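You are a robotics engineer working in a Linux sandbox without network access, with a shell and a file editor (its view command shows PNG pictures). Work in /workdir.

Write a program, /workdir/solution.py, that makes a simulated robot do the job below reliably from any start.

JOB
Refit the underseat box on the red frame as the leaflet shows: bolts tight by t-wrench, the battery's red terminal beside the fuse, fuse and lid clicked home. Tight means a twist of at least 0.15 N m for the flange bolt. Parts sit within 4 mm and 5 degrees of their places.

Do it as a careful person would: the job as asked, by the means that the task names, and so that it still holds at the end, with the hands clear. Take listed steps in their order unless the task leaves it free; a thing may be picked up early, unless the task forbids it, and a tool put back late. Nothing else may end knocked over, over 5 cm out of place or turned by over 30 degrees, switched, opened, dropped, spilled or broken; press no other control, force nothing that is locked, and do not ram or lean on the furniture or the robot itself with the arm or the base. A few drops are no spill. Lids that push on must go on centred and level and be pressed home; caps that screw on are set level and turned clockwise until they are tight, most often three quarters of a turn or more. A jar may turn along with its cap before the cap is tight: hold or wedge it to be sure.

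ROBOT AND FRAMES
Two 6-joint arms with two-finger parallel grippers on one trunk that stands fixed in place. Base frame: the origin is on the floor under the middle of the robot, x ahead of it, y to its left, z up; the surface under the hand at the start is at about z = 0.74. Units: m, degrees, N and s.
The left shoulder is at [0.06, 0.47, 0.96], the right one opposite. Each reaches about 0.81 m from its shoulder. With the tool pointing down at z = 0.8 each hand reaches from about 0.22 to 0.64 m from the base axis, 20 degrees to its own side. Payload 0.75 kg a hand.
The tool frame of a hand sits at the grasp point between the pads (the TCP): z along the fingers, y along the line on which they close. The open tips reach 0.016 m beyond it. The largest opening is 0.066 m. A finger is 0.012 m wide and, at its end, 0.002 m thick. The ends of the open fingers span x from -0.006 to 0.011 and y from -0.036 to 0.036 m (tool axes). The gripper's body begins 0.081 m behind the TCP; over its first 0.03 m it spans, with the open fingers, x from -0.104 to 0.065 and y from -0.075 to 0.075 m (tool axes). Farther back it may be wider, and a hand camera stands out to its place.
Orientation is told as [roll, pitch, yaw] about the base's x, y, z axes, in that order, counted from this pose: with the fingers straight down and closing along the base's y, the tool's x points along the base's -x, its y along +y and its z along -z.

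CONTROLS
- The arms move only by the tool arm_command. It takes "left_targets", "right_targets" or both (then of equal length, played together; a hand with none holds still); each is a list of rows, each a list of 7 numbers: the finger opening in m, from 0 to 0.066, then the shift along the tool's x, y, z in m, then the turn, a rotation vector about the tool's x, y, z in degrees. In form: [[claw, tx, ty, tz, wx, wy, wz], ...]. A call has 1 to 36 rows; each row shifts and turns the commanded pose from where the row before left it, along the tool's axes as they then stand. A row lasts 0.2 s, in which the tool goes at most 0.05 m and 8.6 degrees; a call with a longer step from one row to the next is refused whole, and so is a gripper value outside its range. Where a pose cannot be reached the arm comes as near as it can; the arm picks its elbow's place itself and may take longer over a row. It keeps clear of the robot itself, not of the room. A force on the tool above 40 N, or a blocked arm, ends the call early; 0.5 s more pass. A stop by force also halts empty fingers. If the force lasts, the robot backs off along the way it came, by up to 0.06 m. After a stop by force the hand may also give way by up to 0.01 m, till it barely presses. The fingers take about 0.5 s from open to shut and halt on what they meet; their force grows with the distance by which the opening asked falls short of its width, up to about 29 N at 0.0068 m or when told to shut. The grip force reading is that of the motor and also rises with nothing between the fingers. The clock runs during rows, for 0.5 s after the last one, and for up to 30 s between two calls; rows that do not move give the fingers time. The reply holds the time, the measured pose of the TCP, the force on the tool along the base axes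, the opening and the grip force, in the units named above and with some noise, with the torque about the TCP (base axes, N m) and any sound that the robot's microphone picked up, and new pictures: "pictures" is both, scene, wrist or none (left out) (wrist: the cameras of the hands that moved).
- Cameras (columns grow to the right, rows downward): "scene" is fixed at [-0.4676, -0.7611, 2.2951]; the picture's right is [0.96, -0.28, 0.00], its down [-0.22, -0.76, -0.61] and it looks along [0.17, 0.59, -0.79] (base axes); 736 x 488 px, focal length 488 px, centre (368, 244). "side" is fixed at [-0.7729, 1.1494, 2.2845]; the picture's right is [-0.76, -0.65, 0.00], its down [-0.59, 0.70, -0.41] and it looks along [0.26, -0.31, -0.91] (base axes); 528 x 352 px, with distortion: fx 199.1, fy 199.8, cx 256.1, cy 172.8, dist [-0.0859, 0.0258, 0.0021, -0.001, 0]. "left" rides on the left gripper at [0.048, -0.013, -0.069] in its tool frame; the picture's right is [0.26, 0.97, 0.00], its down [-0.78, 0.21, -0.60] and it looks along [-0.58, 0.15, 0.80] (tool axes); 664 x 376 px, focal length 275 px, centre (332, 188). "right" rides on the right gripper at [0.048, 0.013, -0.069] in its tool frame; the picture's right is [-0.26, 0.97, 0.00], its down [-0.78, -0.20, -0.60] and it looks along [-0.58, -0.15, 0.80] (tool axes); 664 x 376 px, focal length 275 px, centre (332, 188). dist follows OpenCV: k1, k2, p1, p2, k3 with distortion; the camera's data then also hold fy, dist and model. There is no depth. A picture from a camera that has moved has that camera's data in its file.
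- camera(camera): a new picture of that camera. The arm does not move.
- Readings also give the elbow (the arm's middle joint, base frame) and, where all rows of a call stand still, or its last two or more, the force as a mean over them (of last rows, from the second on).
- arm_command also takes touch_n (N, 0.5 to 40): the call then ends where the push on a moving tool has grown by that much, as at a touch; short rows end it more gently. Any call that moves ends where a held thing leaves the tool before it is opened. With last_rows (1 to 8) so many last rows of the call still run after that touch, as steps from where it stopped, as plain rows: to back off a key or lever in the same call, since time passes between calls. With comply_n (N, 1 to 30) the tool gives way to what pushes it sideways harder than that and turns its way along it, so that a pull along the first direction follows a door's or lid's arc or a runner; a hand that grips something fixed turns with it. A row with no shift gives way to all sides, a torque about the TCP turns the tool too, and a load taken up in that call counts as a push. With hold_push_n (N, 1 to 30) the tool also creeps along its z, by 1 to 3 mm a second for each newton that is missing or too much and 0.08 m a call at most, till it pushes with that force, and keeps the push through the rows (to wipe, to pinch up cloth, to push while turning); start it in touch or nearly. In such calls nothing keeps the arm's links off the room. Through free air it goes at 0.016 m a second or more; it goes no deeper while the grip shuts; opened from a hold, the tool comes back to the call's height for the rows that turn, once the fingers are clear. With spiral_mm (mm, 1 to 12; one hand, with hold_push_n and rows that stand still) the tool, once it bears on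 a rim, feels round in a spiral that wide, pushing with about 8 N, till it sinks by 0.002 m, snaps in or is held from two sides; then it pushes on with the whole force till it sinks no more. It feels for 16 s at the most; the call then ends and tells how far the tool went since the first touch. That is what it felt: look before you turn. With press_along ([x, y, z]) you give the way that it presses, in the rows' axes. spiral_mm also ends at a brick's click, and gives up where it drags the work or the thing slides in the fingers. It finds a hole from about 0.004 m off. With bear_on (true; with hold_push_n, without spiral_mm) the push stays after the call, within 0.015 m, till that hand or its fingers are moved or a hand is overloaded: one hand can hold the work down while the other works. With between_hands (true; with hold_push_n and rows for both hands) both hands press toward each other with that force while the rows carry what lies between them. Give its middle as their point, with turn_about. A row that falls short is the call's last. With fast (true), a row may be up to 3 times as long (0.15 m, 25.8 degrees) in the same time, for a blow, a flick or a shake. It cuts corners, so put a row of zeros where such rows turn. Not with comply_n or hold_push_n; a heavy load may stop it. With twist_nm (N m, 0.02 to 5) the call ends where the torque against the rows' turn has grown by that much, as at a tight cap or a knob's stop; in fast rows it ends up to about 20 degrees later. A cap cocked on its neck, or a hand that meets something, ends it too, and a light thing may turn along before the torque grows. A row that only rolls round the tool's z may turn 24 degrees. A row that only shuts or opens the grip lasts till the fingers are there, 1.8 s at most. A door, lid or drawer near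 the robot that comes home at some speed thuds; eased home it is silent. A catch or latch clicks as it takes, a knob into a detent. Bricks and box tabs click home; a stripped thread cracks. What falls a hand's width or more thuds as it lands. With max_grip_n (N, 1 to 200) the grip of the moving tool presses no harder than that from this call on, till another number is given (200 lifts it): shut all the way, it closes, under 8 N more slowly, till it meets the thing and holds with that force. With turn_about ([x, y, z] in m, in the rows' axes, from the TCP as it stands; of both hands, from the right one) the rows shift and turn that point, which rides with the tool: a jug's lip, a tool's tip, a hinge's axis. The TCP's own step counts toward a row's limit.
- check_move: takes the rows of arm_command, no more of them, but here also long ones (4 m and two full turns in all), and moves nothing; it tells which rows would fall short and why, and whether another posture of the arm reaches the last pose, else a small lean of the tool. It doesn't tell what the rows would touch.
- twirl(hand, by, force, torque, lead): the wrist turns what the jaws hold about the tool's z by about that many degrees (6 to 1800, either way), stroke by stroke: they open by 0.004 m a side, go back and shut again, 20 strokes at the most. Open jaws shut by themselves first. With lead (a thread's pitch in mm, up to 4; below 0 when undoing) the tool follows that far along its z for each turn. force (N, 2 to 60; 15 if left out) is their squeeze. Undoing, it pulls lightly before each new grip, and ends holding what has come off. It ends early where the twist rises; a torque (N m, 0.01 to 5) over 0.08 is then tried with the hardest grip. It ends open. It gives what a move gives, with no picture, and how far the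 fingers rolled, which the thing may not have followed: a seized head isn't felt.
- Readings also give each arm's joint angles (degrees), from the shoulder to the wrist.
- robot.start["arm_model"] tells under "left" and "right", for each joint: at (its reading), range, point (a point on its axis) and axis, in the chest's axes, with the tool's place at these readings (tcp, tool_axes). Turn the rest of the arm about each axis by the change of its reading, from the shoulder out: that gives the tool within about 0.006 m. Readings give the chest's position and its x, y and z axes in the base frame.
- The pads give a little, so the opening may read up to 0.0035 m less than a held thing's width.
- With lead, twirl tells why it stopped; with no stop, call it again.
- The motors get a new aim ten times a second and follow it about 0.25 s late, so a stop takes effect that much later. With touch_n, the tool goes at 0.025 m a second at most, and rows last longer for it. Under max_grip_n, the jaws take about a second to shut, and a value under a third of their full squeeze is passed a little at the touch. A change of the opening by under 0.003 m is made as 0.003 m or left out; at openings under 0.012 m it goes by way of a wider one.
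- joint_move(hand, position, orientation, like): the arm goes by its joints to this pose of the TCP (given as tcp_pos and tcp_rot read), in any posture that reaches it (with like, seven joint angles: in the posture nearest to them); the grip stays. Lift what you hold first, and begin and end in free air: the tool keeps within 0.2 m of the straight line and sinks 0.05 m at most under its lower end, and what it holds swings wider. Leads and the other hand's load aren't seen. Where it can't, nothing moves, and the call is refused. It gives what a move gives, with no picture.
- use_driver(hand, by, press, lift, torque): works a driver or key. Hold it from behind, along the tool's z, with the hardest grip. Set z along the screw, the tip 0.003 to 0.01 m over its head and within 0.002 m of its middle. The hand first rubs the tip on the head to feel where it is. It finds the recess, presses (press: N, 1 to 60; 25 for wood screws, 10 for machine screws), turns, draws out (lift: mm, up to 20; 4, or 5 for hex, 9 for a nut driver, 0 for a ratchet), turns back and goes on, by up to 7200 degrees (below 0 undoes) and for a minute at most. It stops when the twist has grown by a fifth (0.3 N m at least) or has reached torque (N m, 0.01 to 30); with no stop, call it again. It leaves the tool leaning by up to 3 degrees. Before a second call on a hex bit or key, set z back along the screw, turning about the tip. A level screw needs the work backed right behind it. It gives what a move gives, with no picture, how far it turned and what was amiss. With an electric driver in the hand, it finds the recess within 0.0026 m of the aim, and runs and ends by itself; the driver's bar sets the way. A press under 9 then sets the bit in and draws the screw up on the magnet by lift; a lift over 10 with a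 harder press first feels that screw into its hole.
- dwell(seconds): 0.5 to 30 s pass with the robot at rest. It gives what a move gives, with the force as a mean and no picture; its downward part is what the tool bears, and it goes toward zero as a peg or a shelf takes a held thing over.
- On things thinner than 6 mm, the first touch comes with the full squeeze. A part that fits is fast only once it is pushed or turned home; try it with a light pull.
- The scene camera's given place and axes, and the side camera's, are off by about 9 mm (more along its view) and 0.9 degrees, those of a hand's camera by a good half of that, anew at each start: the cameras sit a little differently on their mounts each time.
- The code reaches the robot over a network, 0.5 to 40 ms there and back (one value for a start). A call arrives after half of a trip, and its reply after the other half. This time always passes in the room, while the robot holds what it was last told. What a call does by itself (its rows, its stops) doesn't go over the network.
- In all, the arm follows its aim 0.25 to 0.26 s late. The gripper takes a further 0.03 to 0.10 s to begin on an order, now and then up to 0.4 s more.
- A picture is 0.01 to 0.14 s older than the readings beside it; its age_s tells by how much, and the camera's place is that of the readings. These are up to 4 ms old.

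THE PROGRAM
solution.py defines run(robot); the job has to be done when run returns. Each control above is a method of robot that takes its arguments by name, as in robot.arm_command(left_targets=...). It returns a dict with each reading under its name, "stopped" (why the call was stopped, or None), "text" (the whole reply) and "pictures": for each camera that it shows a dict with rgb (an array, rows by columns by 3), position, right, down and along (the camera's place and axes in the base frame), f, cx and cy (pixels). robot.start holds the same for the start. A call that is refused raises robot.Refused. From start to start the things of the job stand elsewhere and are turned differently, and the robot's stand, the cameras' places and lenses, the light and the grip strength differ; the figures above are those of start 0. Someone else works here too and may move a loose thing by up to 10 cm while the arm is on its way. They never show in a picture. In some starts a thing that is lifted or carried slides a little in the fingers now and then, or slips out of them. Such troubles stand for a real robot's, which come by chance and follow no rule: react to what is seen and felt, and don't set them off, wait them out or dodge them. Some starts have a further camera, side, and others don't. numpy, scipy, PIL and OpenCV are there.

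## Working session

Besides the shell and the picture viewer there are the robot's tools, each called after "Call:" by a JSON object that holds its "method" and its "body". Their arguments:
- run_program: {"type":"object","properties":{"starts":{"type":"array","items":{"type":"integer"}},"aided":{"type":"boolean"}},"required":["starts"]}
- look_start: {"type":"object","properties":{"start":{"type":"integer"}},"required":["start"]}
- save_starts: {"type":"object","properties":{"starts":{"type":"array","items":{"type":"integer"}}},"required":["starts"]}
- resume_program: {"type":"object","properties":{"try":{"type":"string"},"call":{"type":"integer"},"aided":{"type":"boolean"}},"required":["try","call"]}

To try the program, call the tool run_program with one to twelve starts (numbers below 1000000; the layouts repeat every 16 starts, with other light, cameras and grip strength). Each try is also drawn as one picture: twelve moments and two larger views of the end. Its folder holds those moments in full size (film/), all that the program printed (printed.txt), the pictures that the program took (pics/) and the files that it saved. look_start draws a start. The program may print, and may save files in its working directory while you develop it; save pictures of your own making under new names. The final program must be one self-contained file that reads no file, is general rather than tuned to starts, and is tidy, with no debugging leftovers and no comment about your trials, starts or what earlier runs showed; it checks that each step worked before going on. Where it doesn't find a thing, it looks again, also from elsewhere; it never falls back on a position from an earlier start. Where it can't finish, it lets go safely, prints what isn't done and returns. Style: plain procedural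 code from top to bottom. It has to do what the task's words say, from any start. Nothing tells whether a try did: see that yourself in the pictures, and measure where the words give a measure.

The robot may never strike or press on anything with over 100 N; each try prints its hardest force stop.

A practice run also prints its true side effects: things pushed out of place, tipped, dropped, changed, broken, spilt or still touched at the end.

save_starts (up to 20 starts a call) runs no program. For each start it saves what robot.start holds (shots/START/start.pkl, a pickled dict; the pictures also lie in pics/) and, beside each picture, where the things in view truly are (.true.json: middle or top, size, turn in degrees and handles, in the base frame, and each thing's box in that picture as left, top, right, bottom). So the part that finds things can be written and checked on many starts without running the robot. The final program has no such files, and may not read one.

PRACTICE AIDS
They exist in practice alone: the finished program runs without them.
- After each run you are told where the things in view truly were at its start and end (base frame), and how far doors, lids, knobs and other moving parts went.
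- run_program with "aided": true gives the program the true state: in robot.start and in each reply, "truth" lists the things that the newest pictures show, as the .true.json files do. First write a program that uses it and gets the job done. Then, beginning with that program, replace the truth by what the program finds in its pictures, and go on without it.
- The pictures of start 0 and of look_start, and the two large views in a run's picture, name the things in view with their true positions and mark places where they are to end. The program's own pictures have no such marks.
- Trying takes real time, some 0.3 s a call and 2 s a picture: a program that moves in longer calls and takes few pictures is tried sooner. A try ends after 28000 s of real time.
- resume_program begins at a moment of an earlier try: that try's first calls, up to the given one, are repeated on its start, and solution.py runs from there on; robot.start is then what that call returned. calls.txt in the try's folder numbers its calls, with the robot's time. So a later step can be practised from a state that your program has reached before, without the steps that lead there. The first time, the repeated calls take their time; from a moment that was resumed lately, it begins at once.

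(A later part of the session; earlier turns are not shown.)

```bash
cd /workdir && cat src/p9a.py
```

```text
# --------------------------------------------------------------- the wrench

SHAFT = 0.113, 0.0047                      # the height of the grip on the shaft, and the shaft's tool z in it
BAR = 0.1595, 0.022                        # the same for the grip along the bar
BESIDE = 0.032                             # how far apart two hands hold the shaft
HEAD = 0.0072                              # the height of the socket's mouth over a bolt's flange, on its head
TWISTS = 0.28, 0.4, 0.52                   # N m; a bolt is tight from 0.15 on, but rubbing also adds to the twist
UNLADEN = 'wrench', 'load', 'other arm'    # left out when the room round the wrench is judged


def beside(W, azimuth, height, depth):
    """The pose of a level tool that points along an azimuth and has the wrench at W between its fingers."""
    return W @ tool_on(pointing(azimuth - bearing(W[:3, 0]), 90), Z * height, np.array([PAD[0], 0, depth]))


def over(h, point, azimuth):
    """The tool's pose that holds the wrench upright on a point while it points along an azimuth."""
    T = inv(ARM[h]['inside'])
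    return pose(rz(azimuth - bearing(T[:3, 2])), point) @ T


def sweep(h, point):
    """The lowest and the highest azimuth between which a hand can swing round the wrench on a point."""
    spans = [[]]
    for azimuth in bearing(point - SHOULDER[h]) + np.arange(-87, 88, 3):
        qs = [posture(h, beside(shift(point), azimuth, *where), 4) for where in (SHAFT, BAR)]
        if all(q is not None and q[4] < -12 and clearance(h, q, 0.066, (*UNLADEN, 'shoulder')) > 0.004 for q in qs):
            spans[-1].append(azimuth)
        else:
            spans.append([])
    span = max(spans, key=len)
    if len(span) < 22:
        raise Failed('the %s hand has no room to turn the wrench' % h)
    return span[0], span[-1]


def swing(h, point, azimuth, gap=None, **options):
    """Turn the tool about the upright line through a point until it points along an azimuth."""
    T = goal(h)
    by = wrap(azimuth - bearing(T[:3, 2]))
    qs = trace(h, ARM[h]['q'], [about(point, rz(turn)) @ T for turn in np.linspace(0, by, int(abs(by) / 6) + 2)[1:]])
    if qs is None:
        raise Failed('the %s hand cannot swing the wrench' % h)
    return follow(h, qs, gap, **options)


def evidence(views, W, solids, drops=(0,), blur=0, parts=(STEM, HANDLE)):
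    """How much the views bear out some parts of the wrench, if it is lower than W by each of `drops` (mm)."""
    changes, stem = -np.outer(drops, [*W[:3, 2], 0, 0, 0]), [block(W, (-6.5, 6.5), (-6.5, 6.5), (0, 154))]
    found = [edge_scores(views, part, W, changes, blur, [*solids, *stem * (part is HANDLE)]) for part in parts]
    return sum((scores - 0.05) * weight for scores, weight in found)


def fit_wrench(views, W, spread, solids, drops, pivot):
    """The wrench's likely poses near W, or lower by one of `drops` (mm), with their scores. Its bar may be
    turned any way unless `spread` leaves no doubt of that."""
    W = refine(views, STEM, W, np.multiply(spread, [1, 1, 0, 1, 1, 0]), (3, 2, 1), solids, pivot=pivot)[0]
    yaws = np.arange(-90, 90, 4) if spread[5] else [0]
    table = np.float32([evidence(views, W @ pose(rz(yaw)), solids, drops, 2) for yaw in yaws])
    table -= np.add.outer(0.05 * np.abs(yaws), 0.15 * np.abs(drops))
    return [refine(views, WRENCH, W @ pose(rz(yaws[i]), -drops[j] * MM * Z), np.multiply(spread, 0.7),
                   (2, 1, 1, 0, 0), solids, pivot=pivot) for i, j in peaks(table - table.min() + 1, 5)[:3]]


def see_wrench(views, W, spread, h=None):
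    """The pose of the wrench that should be at W. It may lean on its foot, or have swung and slid in a hand."""
    if h:
        T = here(h)
        pivot, solids = at(T, [PAD[0], 0, SHAFT[1]]), finger_solids(T, opening(h))
        height, room = at(inv(W), pivot)[2], max(distances(W[None, :3, 3], ('wrench',))[0], 0)
        rise, fall = max(height - 0.07, 0.003) if spread[5] else 0.003, max(min(BAR[0] - height, room + 0.003), 0)
        drops = 1.5 * np.arange(-int(rise / 0.0015), int(fall / 0.0015) + 1)
        moved = [shift(depth * MM * T[:3, 2]) @ about(pivot, rot(T[:3, 1], swing)) @ W
                 for swing in range(-40, 41, 2) for depth in (-3, 0, 3)]
    else:
        pivot, solids, drops = W[:3, 3], (), 1.5 * np.arange(-2 * spread[2], 2 * spread[2] + 1)
        moved = [about(pivot, rot(lean, 1)) @ W for lean in lattice((-8, 8), (-8, 8), (0, 0), 1.6) / MM]
    parts = (STEM, HANDLE) if h else (STEM,)
    table = np.array([evidence(views, P, solids, drops, 2, parts) - 0.15 * np.abs(drops) for P in moved])
    guesses, fits = [(W, drops)], []
    for i in np.argsort(-table.max(1)):
        if all(angle(moved[i], other) > 2.5 for other, _ in guesses[1:]):
            drop = drops[table[i].argmax()]
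            guesses.append((moved[i] @ up(-drop * MM), drops - drop))
    for some in (guesses[:2], guesses[2:8]):
        fits += [fit for P, lower in some for fit in fit_wrench(views, P, spread, solids, lower, pivot)]
        seen, score = max(fits, key=lambda fit: evidence(views, fit[0], solids)[0]
                          - 0.05 * angle(fit[0], W) - 250 * apart(fit[0], W))
        print('   wrench', desc(seen), round(score, 2), NOW['is']('wrench', seen))  # DBG
        if score > 0.33 and np.linalg.norm(seen[:3, 2] - W[:3, 2]) < 0.05:
            break
    if score < 0.25:
        raise Failed('the wrench is not seen')
    return seen


def check_wrench(h, views, turn):
    """See how the wrench sits in a hand, with its own camera and some views by the other hand."""
    if not 0.004 < opening(h) < 0.012:
        raise Failed('the wrench is not in the hand')
    carry(h, 'wrench', inv(here(h)) @ see_wrench([snap(h), *views], held(h), [1.5, 1.5, 2, 1.5, 1.5, turn], h))


def check_socket(h):
    """See how the wrench hangs in a hand while the other one watches the socket. That one view leaves its
    height in doubt, which therefore stays as it was known."""
    view, before = snap(OTHER[h]), grip_height(h)
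    check_wrench(h, [dict(view, camera=NOW['watch'] @ view['camera'])], 0)
    if abs(grip_height(h) - before) > 0.008:
        raise Failed('the wrench seems to have slid in the fingers')
    carry(h, 'wrench', ARM[h]['inside'] @ up(grip_height(h) - before))


def grip_height(h):
    return at(inv(ARM[h]['inside']), PAD)[2]


def swung(h):
    """By how many degrees the wrench is off square in a hand."""
    return abs(slant(ARM[h]['inside'][:3, 2]) - 90)


def watch_bar(h):
    """Have the other hand look down on the wrench in a hand."""
    views = look(at(held(h), 0.13 * Z), 0.25, 2, (), (25, 62), OTHER[h])
    if views:
        check_wrench(h, views, 4)
    park(OTHER[h])


def watch_socket(h, W, name):
    """Have the other hand watch the socket go down to W and onto a thing, which shows by how much that
    hand's camera is off."""
    WORLD['wrench'] = [part for turn in range(-30, 31, 10) for part in wrench_blocks(W @ pose(rz(turn), 0.005 * Z))]
    views = look(middle(name) + 0.04 * Z, 0.17, 1, ('wrench',), (50, 90), OTHER[h])
    del WORLD['wrench']
    if not views:
        raise Failed('the %s hand cannot watch the wrench' % OTHER[h])
    P, score = refine(views, kind(name)['model'], PLACE[name], [0.8, 0.8, 0.8, 0, 0, 1], (1, 1, 0, 0, 0))
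    print('   watch', ((P - PLACE[name])[:3, 3] * 1000).round(1), round(score, 2), [np.linalg.norm(v['camera'][:3, 3] - middle(name)).round(3) for v in views])  # DBG
    NOW['watch'] = shift((PLACE[name] - P)[:3, 3] * (score > 0.1))
    check_socket(h)


def grasp_shaft(h):
    """Shut the fingers, which are round the shaft, on the wrench."""
    if not 0.004 < grip(h, 0) < 0.012:
        raise Failed('the fingers missed the wrench')
    I = inv(here(h)) @ PLACE['wrench']
    shaft = at(I, at(inv(I), PAD) * Z)
    carry(h, 'wrench', shift(-shaft[1] * Y) @ about(shaft, rz(wrap(180 - bearing(I[:3, 2])))) @ I)


def reach_wrench(h, azimuth, height=SHAFT[0]):
    """Come to the upright wrench from the side, and take it by its shaft."""
    T = beside(PLACE['wrench'], azimuth, height, SHAFT[1])
    travel(h, solve(h, T @ up(-0.06), posture(h, T), 1.5), 0.066)
    put('wrench', see_wrench([snap(h)], PLACE['wrench'], [1, 1, 1, 0.5, 0.5, 0]))
    T = beside(PLACE['wrench'], azimuth, height, SHAFT[1])
    line(h, T, 0.026, step=0.008)
    learn(h)
    settle(h, T, tolerance=0.001, lever=0.05, tries=4)
    grasp_shaft(h)


def leave_wrench(h):
    """Open the fingers and back away from the upright wrench."""
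    put('wrench', held(h))
    hold(h)
    follow(h, [joints(h)], 0.026)
    line(h, goal(h) @ up(-0.06), step=0.01)


def best_azimuth(h, point, height=SHAFT[0], wish=None):
    """The azimuth from which a hand best comes to the wrench on a point and lifts it, in sight of the other,
    and if possible close to one that is wished for."""
    def cost(azimuth):
        T = beside(shift(point), azimuth, height, SHAFT[1])
        q = posture(h, T, 6)
        way = q is not None and trace(h, q, [T @ up(-0.03), T @ up(-0.06), T @ up(-0.03), *lifts(T, 0.125)])
        if not way:
            return np.inf
        bent = -np.array(way)[:, 4]
        awkward = abs(azimuth - radial) + 0.3 * SIDE[h] * azimuth + 3 * max(0, 30 - bent[0]) + 5 * max(0, bent.max() - 98)
        awkward += 0 if wish is None else 2 * max(0, abs(wrap(azimuth - wish, 180)) - 18)
        return awkward - 5000 * min(least_room(h, way, 0.066, UNLADEN), 0.02)

    radial = bearing(point - SHOULDER[h])
    return min(radial + np.arange(-100, 101, 5), key=cost)


def pass_wrench(g, inward=65):
    """Give the wrench from a hand to the other, which takes it beside the first one's fingers. Both point
    `inward` by so many degrees."""
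    h, point = OTHER[g], np.array([0.36, 0, PLACE['box'][2, 3] + 0.18])
    print('   pass', g, inward)  # DBG
    travel(g, posture(g, over(g, point, -inward * SIDE[g])))
    watch_bar(g)
    put('wrench', held(g))
    height = grip_height(g)
    reach_wrench(h, -inward * SIDE[h], height - BESIDE if height > 0.092 else max(SHAFT[0], height + BESIDE))
    leave_wrench(g)
    del WORLD['wrench']
    park(g)


def wrench_stands():
    """Tell if the wrench is seen to stand where it was left."""
    for _ in range(2 if PLACE['wrench'][2, 2] > 0.8 else 0):
        views = look(middle('wrench'), 0.22, 3, ('wrench',), (20, 70))
        try:
            put('wrench', see_wrench(views, PLACE['wrench'], [1.5, 1.5, 4, 1, 1, 4]))
        except Failed:
            continue
        if apart(PLACE['stand'], PLACE['wrench']) < 0.02:
            put('stand', refine(views, STAND, PLACE['stand'], [1.5, 1.5, 0.5, 0, 0, 1], solids=WORLD['wrench'])[0])
            print('   stand', desc(PLACE['stand']))  # DBG
        return True
    return False


def pick_up_wrench():
    """Take the wrench from where it has fallen, and have the other hand take it square."""
    if PLACE['wrench'][2, 2] > 0.8:
        seek('wrench')
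    locate('wrench')
    put('wrench', PLACE['wrench'] @ pose(rz(180 * (PLACE['wrench'][2, 1] < 0))))
    h, how, T, _, _ = plan('wrench', PLACE['wrench'], [])
    park(OTHER[h])
    take(h, 'wrench', how, T)
    pass_wrench(h)


def get_wrench(h):
    """Have the wrench square in a hand: from where it is, and by way of the other hand if need be."""
    if not holder('wrench') and wrench_stands():
        point = PLACE['wrench'][:3, 3]
        g = 'left' if point[1] > 0 else 'right'
        reach_wrench(g, best_azimuth(g, point))
        line(g, up(0.1) @ goal(g), step=0.008)
    if not holder('wrench'):
        pick_up_wrench()
    if holder('wrench') == h and swung(h) > 4:
        pass_wrench(h)
    if holder('wrench') != h:
        pass_wrench(OTHER[h])


def hover(h, point, azimuth, height):
    """Bring the wrench above a point, and see that it is still square in the hand."""
    go_above(h, over(h, point, azimuth), height)
    watch_bar(h)
    if swung(h) > 12:
        raise Failed('the wrench has swung in the fingers')
    return over(h, point, azimuth) @ ARM[h]['inside']


def feel_head(h, W):
    """Lower the wrench toward W, where it is turned so that the socket cannot go on the bolt. The touch on the
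    head tells how far the wrench reaches down from the hand."""
    T = W @ inv(ARM[h]['inside'])
    line(h, up(0.016) @ T, step=0.008)
    learn(h)
    settle(h, up(0.015) @ T, ARM[h]['inside'][:3, 3], 0.001, 0.03, 3)
    for height in np.arange(0.001, -0.012, -0.003):
        line(h, up(height) @ T, step=0.003)
        above = held(h)[2, 3] - W[2, 3]
        print('   feel', round(height * 1000), desc(inv(W) @ held(h)), NOW['spy'](h))  # DBG
        if above > height + 0.0045:
            carry(h, 'wrench', ARM[h]['inside'] @ up(HEAD - above))
            return line(h, up(above + 0.008) @ T, step=0.004)
    raise Failed('the socket does not meet the bolt')


def engage(h, name, azimuth):
    """Set the socket on the head of a bolt, flats to flats, with the hand within 30 degrees of an azimuth."""
    point = at(PLACE[name], 0.0015 * Z)
    W = hover(h, point, azimuth, 0.075)
    turn = wrap(bearing(PLACE[name][:3, 0]) - bearing(W[:3, 0]), 60)
    feel_head(h, W @ pose(rz(turn - np.copysign(30, turn))))
    W = W @ pose(rz(turn))
    line(h, up(0.03) @ W @ inv(ARM[h]['inside']), step=0.01)
    watch_socket(h, W, name)
    enter(h, W, HEAD, 0.009, 0.0013, 0.03, check_socket, (8, -8, 19, -19))
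    put('wrench', pose(rz(bearing(held(h)[:3, 0])), point))
    hold(h)
    follow(h, [joints(h)], 0.026)
    park(OTHER[h])
    line(h, beside(PLACE['wrench'], bearing(goal(h)[:3, 2]), *SHAFT))
    see_bar(h, name)


def see_bar(h, name, azimuth=None):
    """Open the hand wide and note how the wrench and the bolt under it are turned, if need be as also seen
    from another azimuth. Gives the bar's bearing."""
    grip(h, 0.066)
    views = [snap(h)]
    if azimuth is not None:
        swing(h, PLACE['wrench'][:3, 3], azimuth)
        views.append(snap(h))
    yaw = bearing(see_wrench(views, PLACE['wrench'], [1, 1, 1, 1, 1, 3])[:3, 0])
    put('wrench', pose(rz(yaw), PLACE['wrench'][:3, 3]))
    put(name, pose(rz(yaw + 5), PLACE[name][:3, 3]))
    return yaw


def clockwise(before, after):
    """How far the bar has been turned between two of its bearings."""
    return (before - after + 25) % 180 - 25


def run_down(h, name, low, high):
    """Spin the wrench by its shaft, stroke by stroke, until it slips in the fingers."""
    point = PLACE['wrench'][:3, 3]
    for _ in range(int(3000 / (high - low))):
        before = bearing(PLACE['wrench'][:3, 0])
        swing(h, point, high, 0.026)
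        learn(h)
        grip(h, 0)
        swing(h, point, low)
        gap = opening(h)  # DBG
        short = clockwise(before, see_bar(h, name)) < 0.75 * (high - low)
        print('   stroke', _, round(clockwise(before, bearing(PLACE['wrench'][:3, 0]))), round(high - low), gap)  # DBG
        if short and clockwise(before, see_bar(h, name, low + 50)) < 0.75 * (high - low):
            return
    raise Failed('the bolt does not seat')


def pull_bar(h, name, azimuth, low, twist):
    """Take the wrench along its bar and turn it toward `low`. Tells if the twist came to be enough, and how
    far the wrench has turned."""
    point = PLACE['wrench'][:3, 3]
    T = beside(PLACE['wrench'], azimuth, *BAR)
    swing(h, point, azimuth, 0.066)
    line(h, up(SHAFT[0] - BAR[0]) @ T)
    line(h, T, step=0.01)
    learn(h)
    settle(h, T, tolerance=0.001, lever=0.05, tries=3)
    if not 0.006 < grip(h, 0) < 0.012:
        raise Failed('the fingers missed the bar')
    ran = swing(h, point, low, twist_nm=twist)
    print('   pulled', ran, round(azimuth - bearing(here(h)[:3, 2])), round(azimuth - low), opening(h), NOW['read'][h + '_ft_torque'])  # DBG
    follow(h, [joints(h)], 0.066)
    line(h, beside(PLACE['wrench'], bearing(goal(h)[:3, 2]), SHAFT[0], BAR[1]), step=0.01)
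    line(h, beside(PLACE['wrench'], bearing(goal(h)[:3, 2]), *SHAFT))
    return not ran, clockwise(azimuth, see_bar(h, name, azimuth))


def lift_wrench(h, azimuth):
    """Take the wrench by its shaft and lift it off the bolt. Where the socket binds, take it anew."""
    W = PLACE['wrench']
    for aside in (0, 5, -5, 10, -10):
        swing(h, W[:3, 3], azimuth + aside, 0.026)
        learn(h)
        settle(h, beside(W, azimuth + aside, *SHAFT), tolerance=0.001, lever=0.05, tries=3)
        grasp_shaft(h)
        T = goal(h)
        line(h, up(0.025) @ T, step=0.004)
        print('   lifted', desc(inv(T) @ here(h)))  # DBG
        if here(h)[2, 3] > T[2, 3] + 0.012:
            return line(h, up(0.075) @ T, step=0.005)
        line(h, T, step=0.005)
        put('wrench', W)
        hold(h)
        follow(h, [joints(h)], 0.026)
    raise Failed('the wrench binds on the bolt')


def tighten(n):
    """Run the n-th bolt down with the wrench, and tighten it by the bar."""
    name = BOLTS[n]
    h = 'left' if PLACE[name][1, 3] > PLACE['box'][1, 3] else 'right'
    get_wrench(h)
    place = PLACE[name][:2, 3]
    seated = np.r_[place, hole('box', n, COLLAR_TOP)[2]]
    low, high = sweep(h, seated)
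    centre = (low + high) / 2
    print('   sweep', low, high)  # DBG
    engage(h, name, centre)
    stops, turned = 0, 0
    for attempt in range(10):
        if not attempt or turned > 70:
            run_down(h, name, max(low, centre - 57), min(high, centre + 57))
            turned = 0
        put('wrench', pose(PLACE['wrench'][:3, :3], seated + 0.0015 * Z))
        put(name, pose(PLACE[name][:3, :3], seated))
        azimuth = low + (bearing(PLACE['wrench'][:3, 0]) - low) % 180
        if not low + 40 < azimuth < high:
            turn = -60 if azimuth - 60 > low + 40 and azimuth - 60 < high else 60
            lift_wrench(h, centre - turn / 2)
            engage(h, name, centre + turn / 2)
            continue
        stopped, more = pull_bar(h, name, azimuth, max(low, azimuth - 55), TWISTS[stops])
        stops, turned = stops + stopped, turned + more
        print('   tight?', stops, round(turned))  # DBG
        if stopped and (turned > 20 or stops == len(TWISTS)):
            return lift_wrench(h, centre)
    raise Failed('the %s does not get tight' % name)


def return_wrench():
    """Put the wrench back. The hands meet at an angle that leaves its bar pointing about as it did at first."""
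    h = 'left' if PLACE['stand'][1, 3] > 0 else 'right'
    g, point = OTHER[h], at(PLACE['stand'], STAND_FLOOR * MM * Z)
    if holder('wrench') == g:
        bar = bearing(held(g)[:3, 0]) - bearing(here(g)[:3, 2]) + best_azimuth(h, point, SHAFT[0] - BESIDE)
        pass_wrench(g, min(range(56, 125, 4), key=lambda inward: abs(wrap(bar + 2 * inward * SIDE[h] - NOW['bar'], 180))))
    get_wrench(h)
    wish = NOW['bar'] + bearing(here(h)[:3, 2]) - bearing(held(h)[:3, 0])
    W = hover(h, point, best_azimuth(h, point, grip_height(h), wish), 0.115)
    line(h, up(0.07) @ W @ inv(ARM[h]['inside']), step=0.01)
    watch_socket(h, up(0.04) @ W, 'stand')
    T = enter(h, W, (STAND_TOP - STAND_FLOOR) * MM, 0.008, 0.0016, 0.1, check_socket)
    line(h, up(0.001) @ T, step=0.006)
    print('   in stand', desc(inv(W) @ held(h)), NOW['spy'](h))  # DBG
    leave_wrench(h)
    if see_wrench([snap(h)], W, [1, 1, 2, 1.5, 1.5, 3])[2, 3] > point[2] + 0.01:
        raise Failed('the wrench does not stand in its stand')
```

```bash
cd /workdir && sed -n '278,422p' runs/076_start141/debug.txt | grep -v "settle" | cut -c1-170 | head -120; sed -n '529,580p' runs/076_start141/debug.txt | grep -v settle | cut -c1-170
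```

```text
== step 9 tightening bolt 3 call 931 t 2026.6 cpu 283 pics 260 20:28:16
   pass left 65
   wrench [360.2  -0.4 936.3] tilt 0.6 az 167.3 yaw 129.5 0.42 | TRUE off [ 0.3  0.8 -1.7] yaw -51 tilt 0
   wrench [360.1   0.4 940. ] tilt 0.4 az 131.6 yaw 129.4 0.5 | TRUE off [0.7 1.8 1. ] yaw -51 tilt 0
   sweep -30.935680905637028 119.06431909436297
   wrench [ 408.6 -132.3  942.9] tilt 0.6 az 42.5 yaw 109.1 0.41 | TRUE off [ 0.2  0.3 -1.1] yaw -71 tilt 0
   feel 1 [-0.1 -0.7  5.7] tilt 0.6 az 119.6 yaw -0.1 | TRUE off [ 0.8 -0.2 -1.2] yaw -55 tilt 1
   watch [ 0.6  0.1 -0.1] 0.27 [np.float64(0.19)]
   wrench [ 409.2 -132.4  898.2] tilt 0.8 az 91.2 yaw 95.3 0.45 | TRUE off [-0.8 -0.2 -0.8] yaw -85 tilt 0
   enter 0 0 0 [ 2.5 -4.4 10.6] tilt 1.8 az 113.4 yaw -0.1 | TRUE off [3.3 2.8 2.7] yaw -83 tilt 2
   wrench [ 399.5 -138.5  880.8] tilt 4.7 az 34.3 yaw 95.2 0.44 | TRUE off [-1.   0.3 -0.5] yaw -83 tilt 4
   wrench [ 399.5 -137.8  880.8] tilt 4.4 az 26.9 yaw 95.1 0.44 | TRUE off [-0.9  0.1 -0.4] yaw -83 tilt 4
   enter -0.6 0 0 [ 0.4 -1.6  3.8] tilt 0.9 az 96.5 yaw -0.1 | TRUE off [-0.3  0.5  3. ] yaw -82 tilt 0
   wrench [ 409.4 -132.2  869.9] tilt 0.6 az 84.6 yaw 95.2 0.41 | TRUE off [-0.5  0.6 -1.1] yaw -82 tilt 0
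   wrench [ 408.8 -132.3  877.7] tilt 1.6 az 50.7 yaw 95.3 0.44 | TRUE off [-0.7  0.5 -1.4] yaw -82 tilt 1
   enter -0.6 -1.0 0 [-0.1 -2.   4.4] tilt 1.0 az 105.2 yaw -0.0 | TRUE off [0.2 0.9 3.5] yaw -81 tilt 1
   wrench [ 408.2 -132.6  878.2] tilt 0.5 az -40.8 yaw 95.3 0.42 | TRUE off [-0.3 -0.1 -0.8] yaw -80 tilt 1
   enter -0.6 1.0 0 [ 4.5 -3.1 11.3] tilt 2.1 az 106.6 yaw 0.1 | TRUE off [-0.6 -0.1  3.4] yaw -78 tilt 1
   wrench [ 403.3 -131.   878.6] tilt 2.7 az 24.4 yaw 95.7 0.43 | TRUE off [-1.1 -0.4 -1.5] yaw -78 tilt 2
   enter -0.3 0 8 [ 2.9 -3.5 11.5] tilt 2.2 az 117.2 yaw 8.2 | TRUE off [-1.  -0.2  3.6] yaw -70 tilt 0
   wrench [ 408.8 -133.2  877.2] tilt 2.2 az 40.6 yaw 103.2 0.45 | TRUE off [-0.9 -0.2 -0.8] yaw -71 tilt 2
   enter -0.3 0 -8 [ 0.4 -3.2  4.7] tilt 1.3 az 85.2 yaw -8.2 | TRUE off [-0.3 -0.1  3.8] yaw -86 tilt 1
   wrench [ 408.8 -130.9  879.8] tilt 1.1 az -21.4 yaw 87.5 0.41 | TRUE off [-0.8 -0.5  0.8] yaw -85 tilt 1
   enter -0.3 0 19 [ 3.7 -5.  10.7] tilt 2.5 az 131.6 yaw 19.1 | TRUE off [-0.4 -0.2  3.7] yaw -59 tilt 2
   wrench [ 408.4 -132.7  878. ] tilt 1.8 az 63.2 yaw 114.4 0.38 | TRUE off [-0.4  0.6 -0. ] yaw -59 tilt 1
   enter -0.3 0 -19 [ 1.2 -4.2 10.9] tilt 2.0 az 96.1 yaw -19.1 | TRUE off [-0.3  0.3  4. ] yaw -95 tilt 1
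   wrench [ 409.2 -132.5  877.6] tilt 1.3 az 7.9 yaw 76.3 0.44 | TRUE off [ 0.  -0.3 -0.4] yaw -95 tilt 1
   enter 1.1 -0.0 0 [ 4.6 -4.8 12.2] tilt 2.5 az 124.3 yaw 0.2 | TRUE off [ 0.  -0.1  4.3] yaw -75 tilt 1
   wrench [ 408.1 -131.1  877.9] tilt 1.6 az -0.2 yaw 95.4 0.41 | TRUE off [-0.7 -0.2 -0.2] yaw -75 tilt 1
   enter -1.1 -0.0 0 [ 0.7 -2.   5.1] tilt 1.2 az 115.5 yaw -0.2 | TRUE off [-0.1  0.3  4.2] yaw -76 tilt 0
   wrench [ 409.6 -133.1  877.3] tilt 1.1 az 148.3 yaw 95.3 0.44 | TRUE off [-0.7 -0.2  0.2] yaw -76 tilt 1
   enter 0.5 -1.0 0 [ 0.6 -3.8  4.6] tilt 1.3 az 111.3 yaw 0.2 | TRUE off [-0.5  0.3  3.7] yaw -76 tilt 1
   wrench [ 409.8 -132.9  877.7] tilt 0.6 az -11.1 yaw 95.0 0.4 | TRUE off [-0.3 -0.1  0.7] yaw -76 tilt 1
   enter 0.6 1.0 0 [ 2.1 -4.2  4.7] tilt 1.1 az 112.0 yaw -0.2 | TRUE off [0.  0.  3.8] yaw -76 tilt 2
   wrench [ 409.1 -132.7  875.2] tilt 2.2 az 48.6 yaw 95.2 0.41 | TRUE off [-0.8 -0.3 -0.8] yaw -76 tilt 2
   enter -2.0 -0.0 0 [ 2.4 -1.5 12.1] tilt 2.4 az 111.7 yaw 0.1 | TRUE off [-0.3  0.3  4.2] yaw -75 tilt 0
   wrench [ 406.8 -132.5  877.5] tilt 0.7 az -59.9 yaw 95.2 0.45 | TRUE off [-0.7 -0.3 -0.5] yaw -75 tilt 1
   enter -1.2 -1.6 0 [ 0.  -1.3  4.5] tilt 0.9 az 129.3 yaw 0.0 | TRUE off [-1.2  0.5  3.6] yaw -75 tilt 1
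   wrench [ 409.3 -132.8  872.6] tilt 0.6 az -99.3 yaw 95.5 0.41 | TRUE off [-0.8  0.4 -0.4] yaw -75 tilt 1
   enter 0.4 -1.9 0 [-1.  -1.2  4.1] tilt 1.0 az 139.7 yaw 0.2 | TRUE off [-0.1  0.2  3.3] yaw -75 tilt 1
   wrench [ 416.8 -140.8  878.7] tilt 0.4 az 108.7 yaw 94.0 0.43 | TRUE off [-0.4 -0.2 -0.3] yaw -77 tilt 0
   enter 1.8 -0.9 0 [ 1.2 -6.7 11.3] tilt 2.2 az 120.1 yaw -0.2 | TRUE off [-0.5  0.3  3.4] yaw -75 tilt 1
   wrench [ 408.6 -133.3  878. ] tilt 2.0 az 41.5 yaw 95.5 0.45 | TRUE off [-1.2 -0.4 -0. ] yaw -75 tilt 2
   enter 1.8 0.9 0 [ 2.3 -3.4  4.3] tilt 0.8 az 100.6 yaw -0.1 | TRUE off [-0.5  0.5  3.4] yaw -74 tilt 2
   wrench [ 408.4 -131.4  877.4] tilt 2.4 az 45.2 yaw 95.3 0.45 | TRUE off [-1.2  0.  -0.7] yaw -74 tilt 2
   enter 0.4 1.9 0 [ 6.5 -2.5 11.8] tilt 1.9 az 115.2 yaw 0.1 | TRUE off [-0.   0.6  3.8] yaw -74 tilt 1
   wrench [ 407.2 -130.4  878.3] tilt 0.9 az 17.1 yaw 95.1 0.43 | TRUE off [-0.6 -0.1  0.3] yaw -74 tilt 1
   enter -1.2 1.6 0 [ 3.9 -1.5 11.9] tilt 2.2 az 122.2 yaw 0.1 | TRUE off [0.1 0.3 3.9] yaw -73 tilt 1
   wrench [ 406.  -132.1  882.3] tilt 0.8 az 32.4 yaw 95.4 0.38 | TRUE off [-0.   0.5  4.2] yaw -73 tilt 1
 ['traced', 'tighten', 'engage', 'enter']
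Trouble: the wrench does not go in
   pass right 65
   wrench [359.   -3.7 922.7] tilt 1.5 az 16.7 yaw 141.7 0.34 | TRUE off [ 0.  -0.1 -0.3] yaw -38 tilt 1
   wrench [360.2  -4.1 922.7] tilt 1.8 az 8.3 yaw 141.7 0.37 | TRUE off [ 0.7 -0.7 -1.3] yaw -38 tilt 1
   pass left 65
   wrench [360.   -0.8 933.3] tilt 0.9 az 100.4 yaw 141.3 0.41 | TRUE off [-0.3  0.5 -1.7] yaw -38 tilt 1
   wrench [359.8  -0.5 937.4] tilt 1.2 az 77.6 yaw 141.2 0.5 | TRUE off [1.2 1.2 1.4] yaw -38 tilt 1
   sweep -30.935680905637028 119.06431909436297
   wrench [ 403.4 -137.8  948.1] tilt 2.0 az 51.1 yaw 121.3 0.38 | TRUE off [0.3 0.5 1.1] yaw -58 tilt 2
   feel 1 [ 1.2 -1.4  8.7] tilt 1.2 az 92.7 yaw 0.2 | TRUE off [-0.4 -0.   0.8] yaw -54 tilt 1
   watch [ 0.1 -0.8  0.3] 0.18 [np.float64(0.185)]
   wrench [ 407.9 -133.   900.6] tilt 0.5 az 68.1 yaw 95.2 0.47 | TRUE off [-0.8  0.6 -1.4] yaw -84 tilt 0
   enter 0 0 0 [-0.7 -0.3  0.1] tilt 0.4 az 38.0 yaw -0.1 | TRUE off [-0.6  0.1 -0.8] yaw -84 tilt 0
   wrench [ 409.6 -132.4  873.2] tilt 0.6 az 24.4 yaw 96.2 0.56 | TRUE off [ 0.4 -0.   2.2] yaw -84 tilt 0
   wrench [ 409.2 -131.8  872.1] tilt 0.1 az -49.4 yaw 158.2 0.58 | TRUE off [-0.8  0.1  1.1] yaw 158 tilt 0
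   stroke 0 118 114 0.0079
   wrench [ 408.8 -131.5  869.6] tilt 0.2 az -79.9 yaw -124.8 0.57 | TRUE off [-1.2  0.3 -0.4] yaw 56 tilt 0
   stroke 1 103 114 0.0061
   wrench [ 409.5 -131.8  871. ] tilt 0.2 az -38.7 yaw -58.0 0.62 | TRUE off [-0.3  0.1  1. ] yaw -58 tilt 0
   stroke 2 113 114 0.0065
   wrench [ 409.3 -132.   871.6] tilt 0.5 az -30.4 yaw 4.2 0.59 | TRUE off [-0.  -0.4  1.6] yaw -176 tilt 0
   stroke 3 118 114 0.0079
   wrench [ 408.2 -131.6  873.2] tilt 2.0 az -23.9 yaw 69.6 0.56 | TRUE off [ 0.8 -0.8  4.1] yaw 71 tilt 0
   stroke 4 115 114 0.0065
   wrench [ 408.9 -132.   869.8] tilt 0.1 az 2.6 yaw 136.3 0.57 | TRUE off [-0.9  0.   0.8] yaw -44 tilt 0
   stroke 5 113 114 0.0065
   wrench [ 409.  -131.6  869.3] tilt 0.5 az -25.3 yaw -155.8 0.61 | TRUE off [-0.3  0.1  0.3] yaw -156 tilt 0
   stroke 6 112 114 0.0065
   wrench [ 408.3 -131.9  872.9] tilt 2.0 az -19.7 yaw -84.1 0.56 | TRUE off [ 0.9 -0.8  4.9] yaw 97 tilt 0
   stroke 7 108 114 0.0065
   wrench [ 409.2 -131.9  870. ] tilt 0.4 az -46.3 yaw -15.9 0.54 | TRUE off [-0.4 -0.3  2. ] yaw -16 tilt 0
   stroke 8 112 114 0.0065
   wrench [ 409.1 -131.9  867.1] tilt 0.2 az 146.0 yaw 50.1 0.58 | TRUE off [-1.1  0.3 -0.9] yaw -129 tilt 0
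   stroke 9 114 114 0.0065
   wrench [ 409.1 -131.8  868.1] tilt 0.1 az -4.2 yaw 117.5 0.61 | TRUE off [-0.7  0.2  1.1] yaw 118 tilt 0
   stroke 10 113 114 0.0065
   wrench [ 408.8 -131.7  867. ] tilt 0.2 az -70.2 yaw -175.6 0.58 | TRUE off [-1.1  0.1 -0. ] yaw 4 tilt 0
   stroke 11 113 114 0.0065
   wrench [ 408.8 -131.9  867.3] tilt 0.3 az -11.0 yaw -106.7 0.57 | TRUE off [-0.8  0.   0.3] yaw -107 tilt 0
   stroke 12 111 114 0.0065
   wrench [ 409.1 -131.5  866.9] tilt 0.3 az -51.1 yaw -37.9 0.56 | TRUE off [-0.6  0.1 -0.1] yaw 142 tilt 0
   stroke 13 111 114 0.0065
   wrench [ 408.8 -131.8  866.3] tilt 0.5 az -17.9 yaw 30.1 0.59 | TRUE off [-0.5 -0.1  0.3] yaw 30 tilt 0
   stroke 14 112 114 0.0065
   wrench [ 408.9 -131.7  867.2] tilt 0.6 az -23.2 yaw 99.7 0.58 | TRUE off [-0.4 -0.1  1.2] yaw -80 tilt 0
   stroke 15 110 114 0.0065
   wrench [ 409.  -131.7  868.9] tilt 1.1 az -24.3 yaw 173.2 0.57 | TRUE off [ 0.4 -0.4  2.9] yaw 173 tilt 0
   stroke 16 107 114 0.0068
   wrench [ 408.7 -131.7  866.1] tilt 0.4 az -4.7 yaw 134.4 0.59 | TRUE off [-0.7  0.2  0.1] yaw 135 tilt 0
   stroke 17 39 114 0.0058
   wrench [ 409.3 -131.9  866.1] tilt 0.3 az -13.4 yaw 134.5 0.58 | TRUE off [-0.2 -0.   0.1] yaw 135 tilt 0
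   lifted [-23.6  -0.5   1.1] tilt 0.3 az -31.5 yaw -0.1
   wrench [ 409.3 -130.1  939.3] tilt 0.3 az -178.3 yaw 74.9 0.47 | TRUE off [ 0.8 -0.1 -1.7] yaw 75 tilt 0
   feel 1 [ 0.3 -0.2  4.6] tilt 0.5 az 140.8 yaw -0.1 | TRUE off [ 0.  -0.8 -1.7] yaw 49 tilt 1
   feel -2 [ 1.2 -0.4  4.4] tilt 0.6 az 128.5 yaw 0.1 | TRUE off [ 0.7 -0.1 -1.9] yaw 50 tilt 0
   watch [ 0.6  1.4 -1.2] 0.21 [np.float64(0.206)]
   wrench [ 408.5 -131.6  894.1] tilt 0.2 az 79.3 yaw 79.2 0.47 | TRUE off [-0.4 -0.4  0.1] yaw 79 tilt 0
   enter 0 0 0 [ 0.1 -0.6  0.1] tilt 0.5 az 93.0 yaw 0.1 | TRUE off [0.4 0.3 1.8] yaw 80 tilt 0
   wrench [ 408.9 -131.7  864.5] tilt 0.6 az -177.9 yaw 79.3 0.58 | TRUE off [-2.  -0.7 -1.5] yaw 80 tilt 0
   [1385 arm_command] stopped in row 6 (right hand): the torque grew by the amount asked; the commanded pose is now the measured one
   pulled False 27 55 0.0086 [0.21, -0.06, 0.1]
   wrench [ 409.6 -132.   865.8] tilt 0.2 az 126.7 yaw 54.9 0.49 | TRUE off [-0.5  0.2 -0.2] yaw 55 tilt 0
   tight? 1 24
   lifted [-22.6  -0.2   1.1] tilt 0.2 az -39.3 yaw 0.0
== step 10 tightening bolt 4 call 1398 t 2767.6 cpu 312 pics 379 20:34:17
== step 13 the fuse call 1723 t 3386.7 cpu 343 pics 462 20:39:21
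   box [493.7  50.1 753.9] tilt 0.4 az 33.2 yaw -90.2 0.48 | TRUE off [-1.   0.3  2.1] yaw -90 tilt 0
   see fuse [275.  172.2 746. ] tilt 87.9 az -77.2 yaw -60.6 0.89 | TRUE off [-0.3 -0.3 -1.4] yaw 102 tilt 87
   pre fuse left [280.5 135.6 753.6] tilt 135.1 az 87.2 yaw 88.5 [ 0.8  1.3 -0. ] 0.5 | TRUE off [ 0.2  0.9 -1.4] yaw 102 tilt 87
   put down fuse [282.6 175.9 740. ] tilt 0.0 az 0.0 yaw -100.0
   see fuse [277.2 178.8 739.7] tilt 1.3 az -161.2 yaw 80.8 0.83 | TRUE off [-0.2  0.6 -0.3] yaw 80 tilt 0
   pre fuse left [276.  176.7 781.9] tilt 170.6 az -92.2 yaw 80.6 [-0.3 -0.7 -0. ] 0.39 | TRUE off [-0.5 -0.1 -0.4] yaw 80 tilt 0
   hold fuse [-1.   0.2 -0.1] tilt 3.7 az -6.7 yaw 0.4 0.44 0.0209 tilt 3 | TRUE off [ 0.6 -0.6 -0. ] yaw 80 tilt 1
   hold fuse [0.3 0.  0.2] tilt 0.6 az 143.1 yaw -0.8 0.37 0.0209 tilt 1 | TRUE off [ 0.3  0.8 -0.8] yaw -90 tilt 3
   enter 0 0 0 [-0.3  1.1 10.3] tilt 0.3 az -131.0 yaw -0.4 | TRUE off [ 0.5  0.7 -1.2] yaw -90 tilt 3
   hold fuse [-1.7 -0.7  0.2] tilt 3.0 az 22.7 yaw 0.7 0.36 0.0209 tilt 3 | TRUE off [-0.7  1.8 -1.1] yaw -90 tilt 2
   enter -0.6 0 0 [ 0.3  1.3 13. ] tilt 0.6 az -134.9 yaw -0.5 | TRUE off [-0.3  2.2 -0.4] yaw -91 tilt 6
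   hold fuse [ 1.8 -0.2  0.4] tilt 4.4 az -179.8 yaw 0.3 0.38 0.0209 tilt 5 | TRUE off [ 0.3  1.3 -0.4] yaw -91 tilt 5
   enter -0.6 -1.0 0 [-0.5  0.9 10.4] tilt 0.4 az -50.5 yaw 0.3 | TRUE off [ 0.3  0.8 -1.1] yaw -91 tilt 1
   hold fuse [-0.7 -0.6 -1.2] tilt 0.1 az 133.8 yaw 0.3 0.37 0.0209 tilt 1 | TRUE off [-0.7  1.7 -1.5] yaw -91 tilt 1
   enter -0.6 1.0 0 [-0.9  1.  10. ] tilt 0.5 az -95.1 yaw 0.4 | TRUE off [-0.7  2.3 -1.5] yaw -91 tilt 1
   hold fuse [0.4 0.  0.1] tilt 0.7 az 168.7 yaw -0.2 0.39 0.0209 tilt 1 | TRUE off [-0.7  1.1 -2.6] yaw -91 tilt 0
   enter 1.1 -0.0 0 [-0.6  0.8  9.6] tilt 0.5 az -136.5 yaw -0.2 | TRUE off [-0.8  2.1 -1.8] yaw -91 tilt 1
   hold fuse [-0.5 -0.1 -0.5] tilt 0.3 az 55.2 yaw -0.2 0.37 0.0209 tilt 1 | TRUE off [-0.6  1.6 -2.6] yaw -91 tilt 1
   enter -1.1 -0.0 0 [ 2.5  1.2 12.3] tilt 0.9 az -133.5 yaw -0.5 | TRUE off [-0.4  2.1 -2.2] yaw -91 tilt 1
   hold fuse [0.3 0.2 0.2] tilt 0.5 az -138.6 yaw -0.3 0.36 0.0209 tilt 0 | TRUE off [-0.8  1.6 -2.1] yaw -91 tilt 1
   enter 0.5 -1.0 0 [-0.4  1.2 10.1] tilt 0.3 az -113.0 yaw 0.0 | TRUE off [-0.3  1.8 -2.3] yaw -90 tilt 1
   hold fuse [0.8 0.4 0.1] tilt 1.4 az -158.8 yaw 0.2 0.38 0.0209 tilt 2 | TRUE off [ 0.1  1.4 -1.9] yaw -90 tilt 0
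   enter 0.6 1.0 0 [-0.3  1.1  9.7] tilt 0.8 az -136.0 yaw 0.1 | TRUE off [-0.5  1.8 -1.8] yaw -90 tilt 1
   hold fuse [ 0.  -0.4 -0. ] tilt 0.7 az 97.7 yaw -0.1 0.37 0.0209 tilt 1 | TRUE off [-0.1  2.3 -1.6] yaw -91 tilt 2
   enter -2.0 -0.0 0 [0.  0.9 9.7] tilt 0.2 az -34.9 yaw 0.1 | TRUE off [-0.6  1.3 -1.7] yaw -90 tilt 2
   hold fuse [0.1 0.2 0.2] tilt 0.5 az -35.8 yaw -0.2 0.39 0.0209 tilt 0 | TRUE off [-0.3  1.1 -1.6] yaw -90 tilt 2
   enter -1.2 -1.6 0 [ 1.3  2.2 11.7] tilt 0.4 az -119.1 yaw -0.2 | TRUE off [-0.4  1.1 -1.7] yaw -90 tilt 1
   hold fuse [-0.  -0.2 -0. ] tilt 0.6 az 92.0 yaw -0.0 0.38 0.0209 tilt 1 | TRUE off [-1.1  1.5 -2.1] yaw -90 tilt 1
   enter 0.4 -1.9 0 [ 0.7  1.6 11. ] tilt 0.4 az -117.9 yaw -0.6 | TRUE off [-0.   1.8 -1.5] yaw -91 tilt 2
   hold fuse [ 0.3  0.6 -0. ] tilt 1.4 az -114.5 yaw -0.8 0.38 0.0209 tilt 1 | TRUE off [ 0.   0.9 -1.3] yaw -90 tilt 2
   enter 1.8 -0.9 0 [-1.  -0.2  2.9] tilt 0.2 az 76.2 yaw -0.1 | TRUE off [-0.7  1.3 -1.6] yaw -90 tilt 2
   [1887 arm_command] heard: snap
   press 4 [442.6 122.3 814.3] tilt 0.5 az 94.9 yaw -90.3 [7.4, -8.3, 16.3] [-0.03, 0.37, 0.13]
   opened [441.6 121.7 814.1] tilt 0.6 az 73.7 yaw -90.2 [1.9, -1.9, 2.5] 1
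== step 14 the lid call 1892 t 3629.8 cpu 373 pics 496 20:41:32
```

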